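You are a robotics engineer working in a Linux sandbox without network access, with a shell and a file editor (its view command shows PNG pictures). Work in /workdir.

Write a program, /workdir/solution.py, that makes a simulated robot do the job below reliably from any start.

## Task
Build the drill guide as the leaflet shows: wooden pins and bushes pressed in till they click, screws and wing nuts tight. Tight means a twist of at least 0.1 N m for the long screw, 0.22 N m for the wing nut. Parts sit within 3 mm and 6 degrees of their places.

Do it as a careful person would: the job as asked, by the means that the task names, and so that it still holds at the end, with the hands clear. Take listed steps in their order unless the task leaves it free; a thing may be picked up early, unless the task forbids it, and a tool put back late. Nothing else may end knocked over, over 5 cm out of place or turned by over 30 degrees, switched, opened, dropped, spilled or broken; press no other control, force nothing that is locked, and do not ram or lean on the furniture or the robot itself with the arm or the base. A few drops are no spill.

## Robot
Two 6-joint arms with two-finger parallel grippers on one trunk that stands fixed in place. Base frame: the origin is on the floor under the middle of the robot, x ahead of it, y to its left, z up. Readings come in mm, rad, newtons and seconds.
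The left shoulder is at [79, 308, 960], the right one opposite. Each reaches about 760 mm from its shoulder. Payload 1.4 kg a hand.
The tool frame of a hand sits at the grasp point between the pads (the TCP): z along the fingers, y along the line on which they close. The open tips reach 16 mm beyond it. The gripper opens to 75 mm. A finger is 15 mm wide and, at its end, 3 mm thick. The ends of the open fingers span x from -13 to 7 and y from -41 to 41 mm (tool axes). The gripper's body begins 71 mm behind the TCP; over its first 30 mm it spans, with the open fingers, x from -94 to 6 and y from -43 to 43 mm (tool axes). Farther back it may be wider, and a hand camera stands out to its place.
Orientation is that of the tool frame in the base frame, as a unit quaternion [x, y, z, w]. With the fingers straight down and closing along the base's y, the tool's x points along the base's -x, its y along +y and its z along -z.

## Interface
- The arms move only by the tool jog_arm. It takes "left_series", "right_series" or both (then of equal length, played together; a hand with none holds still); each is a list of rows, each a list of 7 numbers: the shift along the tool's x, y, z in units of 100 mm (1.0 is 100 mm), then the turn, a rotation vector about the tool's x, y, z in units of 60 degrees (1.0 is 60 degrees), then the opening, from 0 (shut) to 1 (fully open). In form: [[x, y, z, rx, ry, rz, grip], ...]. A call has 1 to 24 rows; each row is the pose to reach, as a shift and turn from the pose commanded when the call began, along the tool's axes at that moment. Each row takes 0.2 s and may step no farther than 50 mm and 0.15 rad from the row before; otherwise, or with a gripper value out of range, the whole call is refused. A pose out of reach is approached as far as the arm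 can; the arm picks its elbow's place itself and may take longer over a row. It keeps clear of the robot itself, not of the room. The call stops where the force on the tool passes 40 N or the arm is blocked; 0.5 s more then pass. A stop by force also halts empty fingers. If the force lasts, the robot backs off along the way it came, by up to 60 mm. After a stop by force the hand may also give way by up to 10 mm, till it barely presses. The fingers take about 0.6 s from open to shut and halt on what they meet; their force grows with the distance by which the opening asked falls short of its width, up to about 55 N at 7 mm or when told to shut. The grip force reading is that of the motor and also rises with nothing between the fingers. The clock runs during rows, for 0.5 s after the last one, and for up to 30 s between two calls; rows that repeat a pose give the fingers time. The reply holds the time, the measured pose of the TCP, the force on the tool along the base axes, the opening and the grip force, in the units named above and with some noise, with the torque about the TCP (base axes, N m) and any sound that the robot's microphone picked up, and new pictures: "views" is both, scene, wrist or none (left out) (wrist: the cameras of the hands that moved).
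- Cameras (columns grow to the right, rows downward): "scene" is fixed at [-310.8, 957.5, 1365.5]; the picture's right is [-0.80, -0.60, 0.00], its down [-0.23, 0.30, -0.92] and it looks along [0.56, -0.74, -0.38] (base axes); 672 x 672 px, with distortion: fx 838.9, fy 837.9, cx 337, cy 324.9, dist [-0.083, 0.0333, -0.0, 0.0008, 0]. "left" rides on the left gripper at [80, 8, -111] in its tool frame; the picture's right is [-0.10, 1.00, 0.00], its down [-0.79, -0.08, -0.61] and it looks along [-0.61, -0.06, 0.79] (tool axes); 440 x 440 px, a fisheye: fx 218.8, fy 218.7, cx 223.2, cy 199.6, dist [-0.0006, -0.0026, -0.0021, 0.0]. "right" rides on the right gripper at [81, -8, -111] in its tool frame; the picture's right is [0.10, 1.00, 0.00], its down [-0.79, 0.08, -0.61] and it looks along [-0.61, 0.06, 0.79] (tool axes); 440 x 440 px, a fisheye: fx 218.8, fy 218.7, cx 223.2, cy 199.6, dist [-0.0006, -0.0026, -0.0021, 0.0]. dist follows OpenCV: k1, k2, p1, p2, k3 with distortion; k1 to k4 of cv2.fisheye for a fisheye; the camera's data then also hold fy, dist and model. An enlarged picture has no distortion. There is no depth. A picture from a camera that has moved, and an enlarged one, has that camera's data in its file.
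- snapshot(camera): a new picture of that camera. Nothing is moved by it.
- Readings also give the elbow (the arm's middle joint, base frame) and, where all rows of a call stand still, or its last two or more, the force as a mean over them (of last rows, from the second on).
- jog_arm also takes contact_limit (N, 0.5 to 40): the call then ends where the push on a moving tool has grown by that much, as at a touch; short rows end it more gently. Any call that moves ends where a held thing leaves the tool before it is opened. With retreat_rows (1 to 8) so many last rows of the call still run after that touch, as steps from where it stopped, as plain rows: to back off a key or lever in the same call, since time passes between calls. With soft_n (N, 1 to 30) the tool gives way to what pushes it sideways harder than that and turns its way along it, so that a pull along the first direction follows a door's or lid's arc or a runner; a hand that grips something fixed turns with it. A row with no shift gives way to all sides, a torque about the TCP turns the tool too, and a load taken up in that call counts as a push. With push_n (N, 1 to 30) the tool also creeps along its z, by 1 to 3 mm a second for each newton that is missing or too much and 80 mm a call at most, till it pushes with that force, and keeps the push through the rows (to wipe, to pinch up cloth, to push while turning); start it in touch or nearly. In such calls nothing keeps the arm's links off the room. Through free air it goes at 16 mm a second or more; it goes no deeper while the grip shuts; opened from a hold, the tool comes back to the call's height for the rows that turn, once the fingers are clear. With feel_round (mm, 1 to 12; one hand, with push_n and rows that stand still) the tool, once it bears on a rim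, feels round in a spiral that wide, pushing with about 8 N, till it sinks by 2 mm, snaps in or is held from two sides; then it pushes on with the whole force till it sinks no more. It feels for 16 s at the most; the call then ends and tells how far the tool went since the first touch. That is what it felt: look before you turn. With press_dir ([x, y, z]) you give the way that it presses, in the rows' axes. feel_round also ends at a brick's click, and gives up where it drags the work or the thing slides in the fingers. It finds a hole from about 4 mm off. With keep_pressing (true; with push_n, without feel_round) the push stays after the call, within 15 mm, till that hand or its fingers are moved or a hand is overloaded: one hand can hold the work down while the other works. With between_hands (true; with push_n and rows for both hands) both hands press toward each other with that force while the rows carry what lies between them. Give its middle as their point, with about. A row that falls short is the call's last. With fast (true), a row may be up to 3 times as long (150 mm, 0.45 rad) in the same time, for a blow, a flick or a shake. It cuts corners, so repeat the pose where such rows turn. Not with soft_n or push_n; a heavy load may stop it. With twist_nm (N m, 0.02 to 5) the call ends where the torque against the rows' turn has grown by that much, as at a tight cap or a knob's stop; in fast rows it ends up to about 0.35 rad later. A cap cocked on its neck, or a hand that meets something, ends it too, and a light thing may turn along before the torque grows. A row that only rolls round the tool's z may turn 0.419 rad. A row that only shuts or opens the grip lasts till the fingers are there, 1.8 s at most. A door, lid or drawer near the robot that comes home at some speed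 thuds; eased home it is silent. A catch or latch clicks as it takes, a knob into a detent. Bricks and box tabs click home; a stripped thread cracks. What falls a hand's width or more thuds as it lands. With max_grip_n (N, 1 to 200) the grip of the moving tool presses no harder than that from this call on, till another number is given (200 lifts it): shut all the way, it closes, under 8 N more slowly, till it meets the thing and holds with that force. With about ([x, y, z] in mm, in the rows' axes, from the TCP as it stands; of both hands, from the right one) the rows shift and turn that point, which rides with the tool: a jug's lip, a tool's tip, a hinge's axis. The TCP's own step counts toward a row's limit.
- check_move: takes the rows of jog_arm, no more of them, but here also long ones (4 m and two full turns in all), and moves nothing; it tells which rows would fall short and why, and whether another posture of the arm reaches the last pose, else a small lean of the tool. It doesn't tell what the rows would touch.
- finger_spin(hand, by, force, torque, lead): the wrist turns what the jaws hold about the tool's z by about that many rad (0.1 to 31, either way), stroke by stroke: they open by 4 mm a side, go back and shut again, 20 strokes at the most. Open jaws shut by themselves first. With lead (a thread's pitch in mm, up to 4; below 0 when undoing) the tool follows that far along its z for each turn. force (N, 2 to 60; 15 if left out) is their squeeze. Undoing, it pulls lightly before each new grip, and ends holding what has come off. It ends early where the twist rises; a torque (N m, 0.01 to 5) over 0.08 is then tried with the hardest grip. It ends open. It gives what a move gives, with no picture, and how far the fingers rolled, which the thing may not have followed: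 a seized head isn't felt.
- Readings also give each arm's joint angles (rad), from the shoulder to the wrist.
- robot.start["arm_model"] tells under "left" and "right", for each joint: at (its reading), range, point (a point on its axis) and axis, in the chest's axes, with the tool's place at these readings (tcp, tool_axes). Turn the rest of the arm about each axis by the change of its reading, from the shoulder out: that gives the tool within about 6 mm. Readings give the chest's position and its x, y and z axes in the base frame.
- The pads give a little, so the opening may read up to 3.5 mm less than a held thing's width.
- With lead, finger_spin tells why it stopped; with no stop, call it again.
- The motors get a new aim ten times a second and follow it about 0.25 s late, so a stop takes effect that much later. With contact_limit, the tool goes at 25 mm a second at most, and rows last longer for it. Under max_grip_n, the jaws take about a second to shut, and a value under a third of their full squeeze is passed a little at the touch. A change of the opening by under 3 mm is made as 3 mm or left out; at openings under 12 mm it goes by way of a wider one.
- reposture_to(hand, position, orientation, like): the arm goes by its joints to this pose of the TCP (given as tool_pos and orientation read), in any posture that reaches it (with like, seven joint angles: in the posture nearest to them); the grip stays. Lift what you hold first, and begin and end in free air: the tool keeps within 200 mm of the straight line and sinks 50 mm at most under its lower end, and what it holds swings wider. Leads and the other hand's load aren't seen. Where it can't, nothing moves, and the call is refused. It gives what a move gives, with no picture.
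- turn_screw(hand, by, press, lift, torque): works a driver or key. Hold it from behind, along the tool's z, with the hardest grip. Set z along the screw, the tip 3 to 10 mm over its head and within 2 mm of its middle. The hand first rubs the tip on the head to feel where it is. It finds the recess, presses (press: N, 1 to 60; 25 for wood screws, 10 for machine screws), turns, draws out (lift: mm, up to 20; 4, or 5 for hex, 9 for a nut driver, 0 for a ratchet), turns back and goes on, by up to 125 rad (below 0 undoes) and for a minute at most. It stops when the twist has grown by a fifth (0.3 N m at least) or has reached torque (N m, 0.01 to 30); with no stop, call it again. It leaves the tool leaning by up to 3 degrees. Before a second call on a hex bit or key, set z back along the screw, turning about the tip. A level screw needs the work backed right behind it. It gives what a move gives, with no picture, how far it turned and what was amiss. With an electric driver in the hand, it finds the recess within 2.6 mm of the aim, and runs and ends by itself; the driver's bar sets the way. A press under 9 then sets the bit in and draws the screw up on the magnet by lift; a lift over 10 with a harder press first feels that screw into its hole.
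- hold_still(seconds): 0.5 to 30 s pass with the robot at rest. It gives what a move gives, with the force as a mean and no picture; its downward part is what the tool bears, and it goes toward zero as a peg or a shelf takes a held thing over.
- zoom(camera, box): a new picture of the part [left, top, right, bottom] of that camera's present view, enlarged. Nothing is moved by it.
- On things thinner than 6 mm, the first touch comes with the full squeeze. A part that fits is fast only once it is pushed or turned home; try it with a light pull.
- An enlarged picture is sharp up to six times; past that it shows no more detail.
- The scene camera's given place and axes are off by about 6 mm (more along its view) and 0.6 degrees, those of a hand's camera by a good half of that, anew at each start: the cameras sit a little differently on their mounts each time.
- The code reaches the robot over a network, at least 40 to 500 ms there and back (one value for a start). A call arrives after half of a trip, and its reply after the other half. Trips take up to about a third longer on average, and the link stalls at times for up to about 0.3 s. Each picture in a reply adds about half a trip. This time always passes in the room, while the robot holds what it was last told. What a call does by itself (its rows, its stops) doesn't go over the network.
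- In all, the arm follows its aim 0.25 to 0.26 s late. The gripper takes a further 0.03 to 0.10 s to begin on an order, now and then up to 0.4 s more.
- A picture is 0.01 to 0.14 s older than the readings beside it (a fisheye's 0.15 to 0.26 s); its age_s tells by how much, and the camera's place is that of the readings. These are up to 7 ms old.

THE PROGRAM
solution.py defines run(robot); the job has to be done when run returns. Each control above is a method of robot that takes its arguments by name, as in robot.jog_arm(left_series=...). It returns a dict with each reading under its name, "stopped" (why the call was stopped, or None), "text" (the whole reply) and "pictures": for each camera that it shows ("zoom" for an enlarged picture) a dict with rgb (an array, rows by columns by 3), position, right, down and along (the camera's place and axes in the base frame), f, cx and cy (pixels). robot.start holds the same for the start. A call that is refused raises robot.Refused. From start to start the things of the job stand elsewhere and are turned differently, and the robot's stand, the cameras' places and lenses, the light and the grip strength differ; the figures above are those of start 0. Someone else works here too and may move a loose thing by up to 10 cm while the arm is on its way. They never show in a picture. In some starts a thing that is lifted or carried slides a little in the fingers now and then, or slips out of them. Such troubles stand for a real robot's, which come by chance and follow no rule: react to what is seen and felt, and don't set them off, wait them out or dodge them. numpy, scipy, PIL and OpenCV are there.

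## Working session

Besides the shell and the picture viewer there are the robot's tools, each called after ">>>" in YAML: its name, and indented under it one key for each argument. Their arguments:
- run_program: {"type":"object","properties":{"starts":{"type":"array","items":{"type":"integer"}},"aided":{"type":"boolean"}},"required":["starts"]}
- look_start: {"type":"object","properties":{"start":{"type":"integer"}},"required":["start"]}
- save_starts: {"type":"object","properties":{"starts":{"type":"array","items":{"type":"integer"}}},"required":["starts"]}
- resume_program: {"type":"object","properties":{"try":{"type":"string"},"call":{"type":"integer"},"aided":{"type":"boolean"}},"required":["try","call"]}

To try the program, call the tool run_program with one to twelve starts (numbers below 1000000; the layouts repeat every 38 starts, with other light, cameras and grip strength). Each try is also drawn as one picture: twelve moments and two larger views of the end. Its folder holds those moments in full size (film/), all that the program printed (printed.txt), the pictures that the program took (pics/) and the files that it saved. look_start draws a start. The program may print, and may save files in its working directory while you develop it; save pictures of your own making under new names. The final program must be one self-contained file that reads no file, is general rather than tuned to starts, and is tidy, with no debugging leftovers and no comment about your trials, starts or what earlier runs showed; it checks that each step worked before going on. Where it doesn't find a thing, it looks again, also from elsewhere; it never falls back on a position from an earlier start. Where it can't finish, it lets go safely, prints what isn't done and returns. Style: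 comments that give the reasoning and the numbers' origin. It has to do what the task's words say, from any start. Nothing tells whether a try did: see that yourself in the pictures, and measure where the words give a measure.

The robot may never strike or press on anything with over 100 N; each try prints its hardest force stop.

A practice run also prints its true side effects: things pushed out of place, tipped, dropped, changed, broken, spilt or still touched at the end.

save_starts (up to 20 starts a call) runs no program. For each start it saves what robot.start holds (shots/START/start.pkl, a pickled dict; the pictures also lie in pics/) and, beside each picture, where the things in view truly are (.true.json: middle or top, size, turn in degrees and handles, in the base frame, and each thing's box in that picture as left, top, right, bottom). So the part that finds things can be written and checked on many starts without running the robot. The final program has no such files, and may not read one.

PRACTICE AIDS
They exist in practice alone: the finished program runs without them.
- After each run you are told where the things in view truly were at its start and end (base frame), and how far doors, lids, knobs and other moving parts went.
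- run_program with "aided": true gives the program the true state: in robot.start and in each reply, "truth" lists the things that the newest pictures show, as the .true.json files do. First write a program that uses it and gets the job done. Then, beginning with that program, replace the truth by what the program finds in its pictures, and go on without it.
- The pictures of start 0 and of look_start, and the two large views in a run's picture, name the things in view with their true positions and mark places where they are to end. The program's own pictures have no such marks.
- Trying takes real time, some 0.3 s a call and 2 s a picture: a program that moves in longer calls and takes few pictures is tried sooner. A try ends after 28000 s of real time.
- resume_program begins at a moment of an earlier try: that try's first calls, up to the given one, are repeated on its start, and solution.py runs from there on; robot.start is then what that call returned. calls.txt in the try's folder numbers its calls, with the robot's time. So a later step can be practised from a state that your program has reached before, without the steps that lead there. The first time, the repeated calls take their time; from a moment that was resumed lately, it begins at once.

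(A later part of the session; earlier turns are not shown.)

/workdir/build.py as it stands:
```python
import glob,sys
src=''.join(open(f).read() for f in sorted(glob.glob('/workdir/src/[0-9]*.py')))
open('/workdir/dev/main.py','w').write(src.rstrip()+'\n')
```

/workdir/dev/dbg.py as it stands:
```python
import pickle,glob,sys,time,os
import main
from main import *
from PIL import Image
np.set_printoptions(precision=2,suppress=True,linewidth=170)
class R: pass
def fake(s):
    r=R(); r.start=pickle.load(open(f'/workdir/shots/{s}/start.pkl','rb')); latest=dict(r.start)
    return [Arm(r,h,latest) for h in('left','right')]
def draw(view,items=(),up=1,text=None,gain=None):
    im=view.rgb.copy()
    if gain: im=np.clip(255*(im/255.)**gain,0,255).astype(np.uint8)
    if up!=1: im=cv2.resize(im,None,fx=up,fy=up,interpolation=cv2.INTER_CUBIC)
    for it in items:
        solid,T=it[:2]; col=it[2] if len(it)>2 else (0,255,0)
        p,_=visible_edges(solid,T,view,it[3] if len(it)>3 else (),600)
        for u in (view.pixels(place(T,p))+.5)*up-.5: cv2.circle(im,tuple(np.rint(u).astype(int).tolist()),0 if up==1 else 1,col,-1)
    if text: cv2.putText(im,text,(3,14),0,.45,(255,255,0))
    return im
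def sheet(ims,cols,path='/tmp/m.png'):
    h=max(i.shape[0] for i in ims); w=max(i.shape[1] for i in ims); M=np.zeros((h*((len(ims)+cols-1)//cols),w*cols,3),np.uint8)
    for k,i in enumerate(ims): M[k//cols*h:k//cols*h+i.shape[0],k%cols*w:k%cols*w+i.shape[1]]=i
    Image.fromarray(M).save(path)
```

View /tmp/m.png

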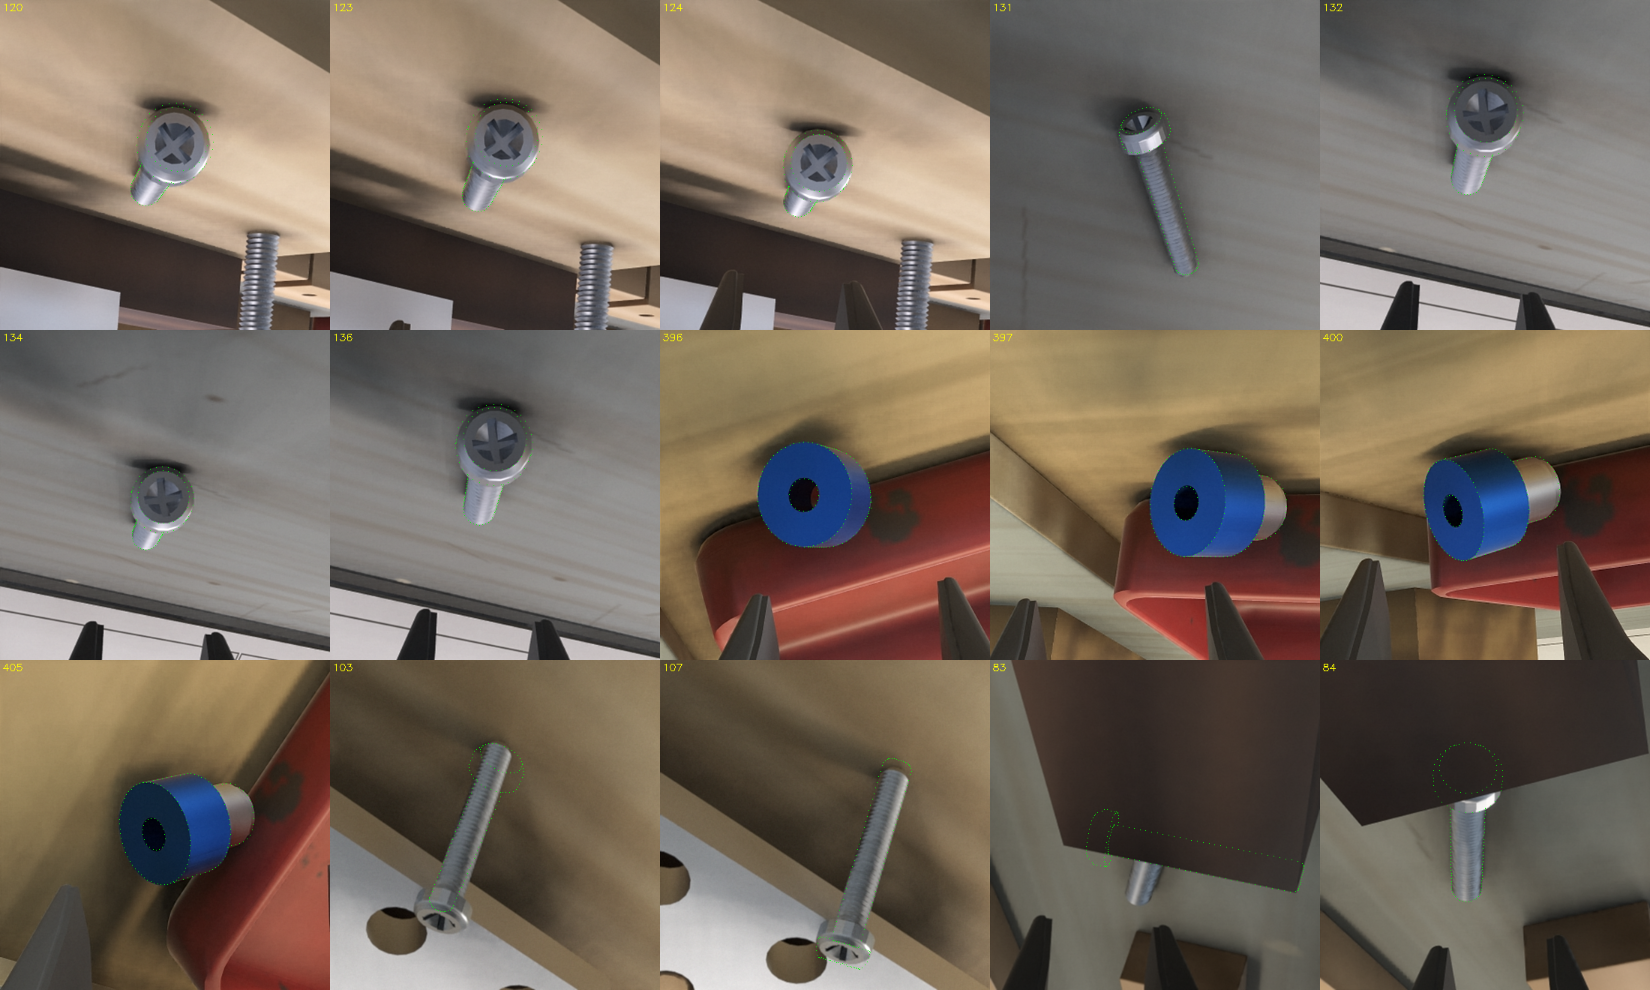

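```bash
cd /workdir && python build.py && wc dev/main.py && cat solution.py && cat dev/ex.py && ls runs | tail -5
```

```text
  3045  20946 155119 dev/main.py
import sys; sys.path.insert(0,'/workdir/dev')
import ex
from ex import *
def run(robot):
    kept={}
    def no_turning(cell,thing): kept[thing]=thing.pose; return True
    def build(cell,seat):
        main.build_in(cell,seat)
        if kept:
            t,T=kept.popitem(); t.pose=T
    main.tighten_screw=no_turning; ex.build_in=build
    trial(robot,tries=6,cap=3700)
"""dev-only: restore a saved cell in a resumed run; notes go to the printout and to picture sheets"""
import sys,time,pickle; sys.path.insert(0,'/workdir/dev')
import main
from main import *
from rec import *
from dbg import draw,sheet
np.set_printoptions(precision=1,suppress=True,linewidth=170)
IMS=[]; STATE={'quiet':()}
def note(*what):
    out=[]; pics=[]
    for w in what:
        if isinstance(w,Cell): keep(w,'s%s'%what[1],quiet=True); out.append('t=%.0f cpu=%.0f'%(w.left.latest['time'],time.process_time()))
        elif isinstance(w,list) and len(w) and isinstance(w[0],View): pass
        elif isinstance(w,tuple) and len(w) and isinstance(w[0],View): pics.append(w)
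        elif isinstance(w,(float,np.floating)): out.append('%.2f'%w)
        else: out.append(str(w))
    r=STATE.get('r'); line=f"[{r.n if r else ''}] "+' '.join(out)
    for w in pics:
        items=[(w[i],w[i+1],c) for i,c in zip(range(1,len(w),2),((0,255,0),(255,0,255),(0,255,255)))]
        IMS.append(cv2.resize(draw(w[0],items,text=line[:50]),(440,440))); line+=f' #{len(IMS)-1}'
        cv2.imwrite(f'n{len(IMS)-1:03d}.jpg',IMS[-1][...,::-1]); 
        if STATE.get('views') and len(w)>1:
            v=copy.copy(w[0]); v.field=None; v.arm=None; pickle.dump((what[:2] if isinstance(what[1],str) else what[:1],v,w[2]),open(f'v{len(IMS)-1:03d}.pk','wb'))
        if STATE.get('lean'): IMS[-1]=None
    if r: r.log.write('  NOTE '+line+'\n'); r.log.flush()
    if str(what[0]) not in STATE['quiet']: print(line)
main.note=note
def restore(robot,path,n=None):
    d=pickle.load(open(path,'rb')); cell=d['cell']; r=Rec(robot,n or d['n']); STATE['r']=r
    pad(cell)
    latest=cell.left.latest; latest.update(robot.start)
    for a in cell.arms:
        a.robot=r; a.latest=latest; a.free=getattr(a,"free",0.); a.heard=""; a.span=a.width()
        if n or not d.get('aims'): a.anchor()
    for t in cell.things: t.failures=getattr(t,"failures",0); t.lost=getattr(t,"lost",False); t.solid=SOLIDS[t.kind]; t.seat=getattr(t,'seat',None); t.pose=pose(t.pose[:3,3],Rotation.from_matrix(t.pose[:3,:3]).as_matrix())
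    return cell,r,d
def keep(cell,name,quiet=False,**kw):
    r=cell.left.robot; lat=cell.left.latest; pics=lat.pop('pictures',None); save(dict(cell=cell,n=r.n,aims=True,**kw),name+'.pk')
    if not quiet: note('state',name,'call',r.n)
def desc(T): return np.r_[T[:3,3],np.degrees(turn_vector(T))]
def extra(arm):
    t=arm.latest['text']; return [l[:110] for l in t.split('\n') if not l.startswith(('left_','right_','chest','time','left joints','right joints','stops so far'))]
def kinds(cell,kind): return [t for t in cell.things if t.kind==kind]
def load_view(arm,stem,width=28):
    import json
    d=json.load(open(stem+'.json')); d['rgb']=cv2.imread(stem+'.png')[...,::-1].copy(); arm.latest[f'{arm.name}_gripper_width']=width
    if 'dist' not in d and 'zoom' not in stem: d={**arm.lens,**d}
    return View(arm,d)
def unpickle(path):
    d=pickle.load(open(path,'rb'))
    for t in d['cell'].things: t.solid=SOLIDS[t.kind]; t.failures=0; t.lost=False
    pad(d["cell"])
    return d
def pad(cell):
    cell.lane=getattr(cell,'lane',[]); cell.caution=getattr(cell,'caution',1.0)
    for a in cell.arms: a.barred=getattr(a,"barred",[]); a.adrift=False
    for t in cell.things: t.clicked=getattr(t,'clicked',False); t.seat=getattr(t,'seat',None)
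    for a in cell.arms: a.free=getattr(a,'free',0.); a.heard=''; a.held=getattr(a,'held',None)
    for a in cell.arms: a.mat_colour=getattr(a,'mat_colour',np.array([4.9,4.9,4.8]))
    for t in cell.things: t.fast=getattr(t,'fast',bool(t.seat))
    for a in cell.arms: a.errors=np.r_[a.errors,np.zeros(len(ERROR_SPREAD)-len(a.errors))]

QUIET=('lower','slide','push','in hand','work','look','stroke','state','pressed','high','plan','grip','felt','hop','pushed','wiggled','caught','HEARD','stock','pulled','calibrated','DONE','floor','fence','astray','slab guesses','seek')
def whole(robot,quiet=QUIET):
    """the whole job with a log"""
    r=Rec(robot); STATE.update(r=r,quiet=quiet,lean=True); main.print=lambda *a:note('SAY',*a) if not str(a[0]).startswith('Trouble') else None
    try: main.run(r)
    finally: note('END','t=%.0f cpu=%.0f'%(r.time,time.process_time()))
def onward(robot,path,quiet=QUIET,last=19):
    """the rest of the job from a kept state"""
    cell,r,d=restore(robot,path); STATE.update(quiet=quiet,lean=True); main.print=lambda *a:None
    for i,seat in enumerate(SEATS[:last+1]):
        if i<=int(os.path.basename(path)[1:-3]): continue
        if i in(0,4): persist(cell,r,bring_board)
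        if not persist(cell,r,build_in,seat): break
        note('DONE',i,seat.kind,cell)
    for t in cell.things: t.lost=False
    persist(cell,r,stand_clear); note('END',i)

class Enough(BaseException): pass
def trial(robot,seats=range(20),cap=4300,tries=5,before=None,quiet=QUIET):
    """the job, or some of its seats; a seat that fails is skipped; ends at a simulated time"""
    import traceback
    r=Rec(robot); STATE.update(r=r,quiet=quiet+('seek',),lean=True); main.print=lambda *a:None
    cell=Cell(r)
    def keep_on(step,*args):
        cell.caution,cell.left.barred,cell.right.barred=1.0,[],[]
        for _ in range(tries):
            if r.time>cap: raise Enough
            try:
                free_hands(cell)
                for t in [t for t in cell.things if t.lost]: find_again(cell,t)
                step(cell,*args); return True
            except (Trouble,r.Refused) as e:
                note('TROUBLE',e)
                if isinstance(e,NoWay): cell.caution*=0.6
            except Exception: note('BUG',traceback.format_exc()[-700:])
        return False
    try:
        keep_on(take_stock)
        for i in seats:
            if i in (0,4) or (i>4 and 4 not in seats and i==min(k for k in seats if k>4)): keep_on(bring_board); cell.lane=[]
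            if i==0 and before: keep_on(before)
            if keep_on(build_in,SEATS[i]): note('DONE',i,SEATS[i].kind,cell)
            else:
                note('FAILED',i,SEATS[i].kind)
                if i<4: break
    except Enough: note('CAP')
    try:
        for t in cell.things: t.lost=False
        free_hands(cell); stand_clear(cell)
    finally: note('END','t=%.0f cpu=%.0f'%(r.time,time.process_time()))
def start_number():
    import re
    m=re.search(r'start(\d+)',os.getcwd()); return int(m.group(1)) if m else -1
def washer_flat(cell):
    t=cell.all('washer')[0]
    if t.middle[2]>748: note('washer to mat',move_to(cell,t,stands_aside(cell,t,t.pose)),t.middle)
def survey_views(run):
    """the cell as the survey left it, and the survey's pictures"""
    import glob
    d='/workdir/runs/'+run; cell=unpickle(d+'/s-1.pk')['cell']; views=[]
    fs=sorted(glob.glob(d+'/pics/*.png'),key=lambda f:int(os.path.basename(f).split('_')[0])); zooms=0
    for f in fs[4:]:
        cam=f[:-4].split('_')[-1]
        if cam=='zoom':
            zooms+=1
            if zooms==6: break
            continue
        views.append(load_view(getattr(cell,cam),f[:-4],75))
    for a in cell.arms: a.mat_colour=mat_colour([v for v in views if v.arm is a])
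    return cell,views
def noted_views(run,pattern):
    """(match, view, the notes after it) for each note that matches; the view is the newest picture then"""
    import glob,re
    d='/workdir/runs/'+run; cell=unpickle(d+'/s-1.pk')['cell']
    fs=sorted(glob.glob(d+'/pics/*.png'),key=lambda f:int(os.path.basename(f).split('_')[0]))[3:]
    L=open(d+'/log.txt').read().replace('np.float64','').split('\n'); k=-1; w={'l':75,'r':75}; out=[]
    for i,l in enumerate(L):
        p=l.split()
        if len(p)>2 and p[0].isdigit():
            if p[1] in('zoom','snapshot'): k+=1; h=p[2]
            else:
                m=re.search(r' w=([\d.]+)',l)
                if m: w[p[2]]=float(m.group(1))
        m=re.search(pattern,l) if 'NOTE' in l else None
        if m: out.append((m,(lambda f=fs[k][:-4],h=h,wd=w[h]:load_view(cell.left if h=='l' else cell.right,f,wd)),[x for x in L[i+1:i+200] if 'NOTE' in x and ' lower ' not in x]))
    return cell,out
081_start44
081_start47
081_start49
081_start5
081_start51
```

```bash
cd /workdir && cat dev/dry.py && cat dev/rec.py && cat dev/dbg.py && cat build.py
```

```text
"""offline dry run of the planner with ideal moves"""
import sys; sys.path.insert(0,'/workdir/dev')
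from ex import *
def fake(cell):
    for a in cell.arms: a.here=cell.home(a); a.opening=75
    Arm.pose=lambda a:a.here
    Arm.width=lambda a:a.opening if not a.held else a.span
    def follow(a,poses,**k): a.here=poses[-1]
    Arm.follow=follow
    main.look_at=lambda *a:True
    def take(cell,thing,g):
        a=g.arm; a.opening=g.opening; cell.travel(a,shifted(g.pose,HOVER*Z)); a.held,a.hold,a.span,a.taken_from=thing,g.hold,g.width,thing.pose; a.opening=0; a.here=shifted(g.pose,28*Z); return True
    def put_down(cell,a,target,opening):
        t=a.held; cell.travel(a,shifted(target@inverse(a.hold),10*Z)); a.held=None; a.opening=opening; a.here=shifted(a.here,12*Z)
        print('    move',t.kind,t.middle.round(),round(tilt_of(t.pose)),'->',place(target,t.solid.middle).round(),round(tilt_of(target)),a.name[0]); t.pose=target
        if t.kind in RIGHTS_ITSELF and 0.1<tilt_of(t.pose)<35: t.pose=let_down(cell,t.kind,swung(t.pose,t.pose[:3,3],unit(np.cross(t.pose[:3,2],Z))*np.radians(tilt_of(t.pose))),t)
    def pull(cell,stud,shift):
        b=cell.board; start=place(b.pose,stud); a,T=reach_for(cell,start,10*Z,22,onward=shift); a.opening=22; cell.travel(a,shifted(T,30*Z))
        cell.move(b,towed(b.pose,stud,start+shift)); a.here=shifted(T,shift+22*Z)
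        print('    pull',stud[1],shift.round(),a.name[0],round(lean_of(T)),'slack %.2f'%a.slack(T),'->',b.pose[:2,3].round(),round(np.degrees(heading(b.pose[:3,0]))))
    main.take,main.put_down,main.pull=take,put_down,pull
if __name__=='__main__':
  full=sys.argv[1]=='full'; STATE['quiet']=() if full else ('plan',)
  for s in sys.argv[2:]:
    cell=unpickle(f'/workdir/runs/014_start{s}/found3.pk')['cell']; fake(cell); t0=time.time()
    print('START',s,'feet',cell.left.base().round(),'excess %.0f'%beyond_reach(cell,cell.board.pose),'goal',work_place(cell)[:2,3],'%.0f'%beyond_reach(cell,work_place(cell)))
    try:
        for i,seat in enumerate(SEATS):
            if i in (0,4): bring_board(cell); cell.lane=[]; print('  board',cell.board.pose[:2,3].round(),'excess %.0f'%beyond_reach(cell,cell.board.pose),'%.0fs'%(time.time()-t0))
            if not full and i>=4: break
            t=next_part(cell,seat)
            if full or i in(2,3):
                a,target=deliver(cell,t,seat); cell.travel(a,shifted(target@inverse(a.hold),(seat.travel+14)*Z)); a.held=None; a.opening=a.span+12
            else: target=seat.poses(cell)[0]
            t.pose,t.seat=target,seat
            if full and seat.kind=='wing nut': print('    stroke',len(stroke_for(cell,t,place(target,5*Z),48,180,np.array([-1.0,0,17]))[1])*STEP)
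            if full and seat.kind=='screw': print('    stroke',len(stroke_for(cell,t,place(target,38*Z),20,160)[1])*STEP)
        print('  OK %.0fs'%(time.time()-t0))
    except Trouble as e: print('  TROUBLE',e)
"""dev-only proxy: counts calls, keeps truth, saves state"""
import pickle,os,sys,time
import numpy as np
class Rec:
    def __init__(s,robot,n0=0):
        s.r=robot; s.start=robot.start; s.Refused=robot.Refused; s.n=n0; s.time=0; s.truth=list(robot.start.get('truth') or []); s.log=open('log.txt','a')
    def __getattr__(s,name):
        if name.startswith('__'): raise AttributeError(name)
        f=getattr(s.r,name)
        def call(**kw):
            r=f(**kw); s.n+=1; s.time=r.get('time') or s.time
            if r.get('truth'): s.truth+=r['truth']; s.last_truth=r['truth']
            h='left' if 'left_series' in kw or kw.get('hand')=='left' or kw.get('camera')=='left' else 'right'
            if name not in('snapshot','zoom'):
                opt={k:v for k,v in kw.items() if 'series' not in k}; rows=kw.get(h+'_series',[])
                extra={k:v for k,v in r.items() if not k.startswith(('left_','right_','chest')) and k not in('text','pictures','time','truth') and v is not None}
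                s.log.write(f"{s.n} {name} {h[0]} n={len(rows)} {np.round(np.array(rows[-1])*[100,100,100,60,60,60,75],1).tolist() if rows else ''} {opt} -> t={r.get('time')} p={r.get(h+'_tool_pos')} F={r.get(h+'_contact_force')} T={r.get(h+'_ft_torque')} w={r.get(h+'_gripper_width')}/{r.get(h+'_grasp_force')} {extra}\n")
            else: s.log.write(f"{s.n} {name} {h[0]}\n")
            s.log.flush(); return r
        return call
    def __getstate__(s): return {'n':s.n}
    def __setstate__(s,d): s.__dict__.update(d)
def save(obj,name): pickle.dump(obj,open(name,'wb'))
import pickle,glob,sys,time,os
import main
from main import *
from PIL import Image
np.set_printoptions(precision=2,suppress=True,linewidth=170)
class R: pass
def fake(s):
    r=R(); r.start=pickle.load(open(f'/workdir/shots/{s}/start.pkl','rb')); latest=dict(r.start)
    return [Arm(r,h,latest) for h in('left','right')]
def draw(view,items=(),up=1,text=None,gain=None):
    im=view.rgb.copy()
    if gain: im=np.clip(255*(im/255.)**gain,0,255).astype(np.uint8)
    if up!=1: im=cv2.resize(im,None,fx=up,fy=up,interpolation=cv2.INTER_CUBIC)
    for it in items:
        solid,T=it[:2]; col=it[2] if len(it)>2 else (0,255,0)
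        p,_=visible_edges(solid,T,view,it[3] if len(it)>3 else (),600)
        for u in (view.pixels(place(T,p))+.5)*up-.5: cv2.circle(im,tuple(np.rint(u).astype(int).tolist()),0 if up==1 else 1,col,-1)
    if text: cv2.putText(im,text,(3,14),0,.45,(255,255,0))
    return im
def sheet(ims,cols,path='/tmp/m.png'):
    h=max(i.shape[0] for i in ims); w=max(i.shape[1] for i in ims); M=np.zeros((h*((len(ims)+cols-1)//cols),w*cols,3),np.uint8)
    for k,i in enumerate(ims): M[k//cols*h:k//cols*h+i.shape[0],k%cols*w:k%cols*w+i.shape[1]]=i
    Image.fromarray(M).save(path)
import glob,sys
src=''.join(open(f).read() for f in sorted(glob.glob('/workdir/src/[0-9]*.py')))
open('/workdir/dev/main.py','w').write(src.rstrip()+'\n')
```

```bash
cd /workdir && export OMP_NUM_THREADS=1; (timeout 400 python dev/dry.py full 0 2>&1 | tail -15) & (timeout 400 python dev/dry.py b 1 5 2>&1 | tail -20); wait
```

```text
START 1 feet [163. 301. 964.] excess 2 goal [ 565. -110.] -4
  board [ 570. -112.] excess 2 1s
  board [ 570. -112.] excess 2 1s
  OK 1s
START 5 feet [ 66. 201. 960.] excess 108 goal [ 455. -130.] -0
    move blue bush [391.  24. 753.] 0 -> [465. 123. 752.] 0 l
    move index pin [383. -43. 763.] 0 -> [ 490. -502.  762.] 0 r
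    pull 155.0 [-16.  -3.   0.] l 20 slack 0.57 -> [ 562. -115.] 3
    pull -155.0 [-19.  -3.   0.] r 20 slack 0.46 -> [ 552. -117.] -1
    move plate [ 362. -197.  748.] 0 -> [ 513. -117.  769.] 0 r
    move blue bush [333.  59. 753.] 0 -> [ 565. -427.  752.] 0 r
    move fence [ 455. -112.  752.] 0 -> [ 330. -130.  752.] 0 r
    pull 155.0 [-51.  -7.   0.] l 15 slack 0.46 -> [ 527. -122.] 9
    pull -155.0 [-96. -10.   0.] r 15 slack 0.50 -> [ 479. -132.] -9
    pull 155.0 [-48.   4.   0.] l 15 slack 0.65 -> [ 455. -130.] 0
  board [ 455. -130.] excess -0 2s
  board [ 455. -130.] excess -0 2s
  OK 2s
[] plan blue bush [422.  -40.  773.5] 0 [(0.3, 'r', 15, True)]
[] plan stop block [ 565. -377.  752.] 0 [(0.1, 'r', 21, True)]
[] plan stop block [ 571.4 -483.3  752. ] 0 [(0.1, 'r', 21, True)]
[] plan washer [ 475. -362.  753.] 0 [(0.7, 'r', 21, True)]
[] plan washer [ 475. -422.  753.] 0 [(0.6, 'r', 15, True)]
[] plan wing nut [ 383.3 -468.   749.5] 91 [(27.6, 'r', 54, True), (9.3, 'r', 9, False)]
    move wing nut [ 383. -468.  749.] 91 -> [ 540. -427.  755.] 28 r
[] plan wing nut [ 535.8 -429.5  752.5] 0 [(2.9, 'r', 27, True)]
    stroke 187.5
[] plan wing nut [ 506.4 -513.9  749.5] 90 [(9.9, 'r', -9, False)]
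    move wing nut [ 506. -514.  749.] 90 -> [ 540. -452.  755.] 28 r
[] plan wing nut [ 540.  -447.1  752.5] 0 [(0.0, 'r', 15, True)]
    stroke 187.5
[] plan index pin [ 415.  -402.   762.5] 0 [(0.0, 'r', 15, True)]
  OK 25s
```

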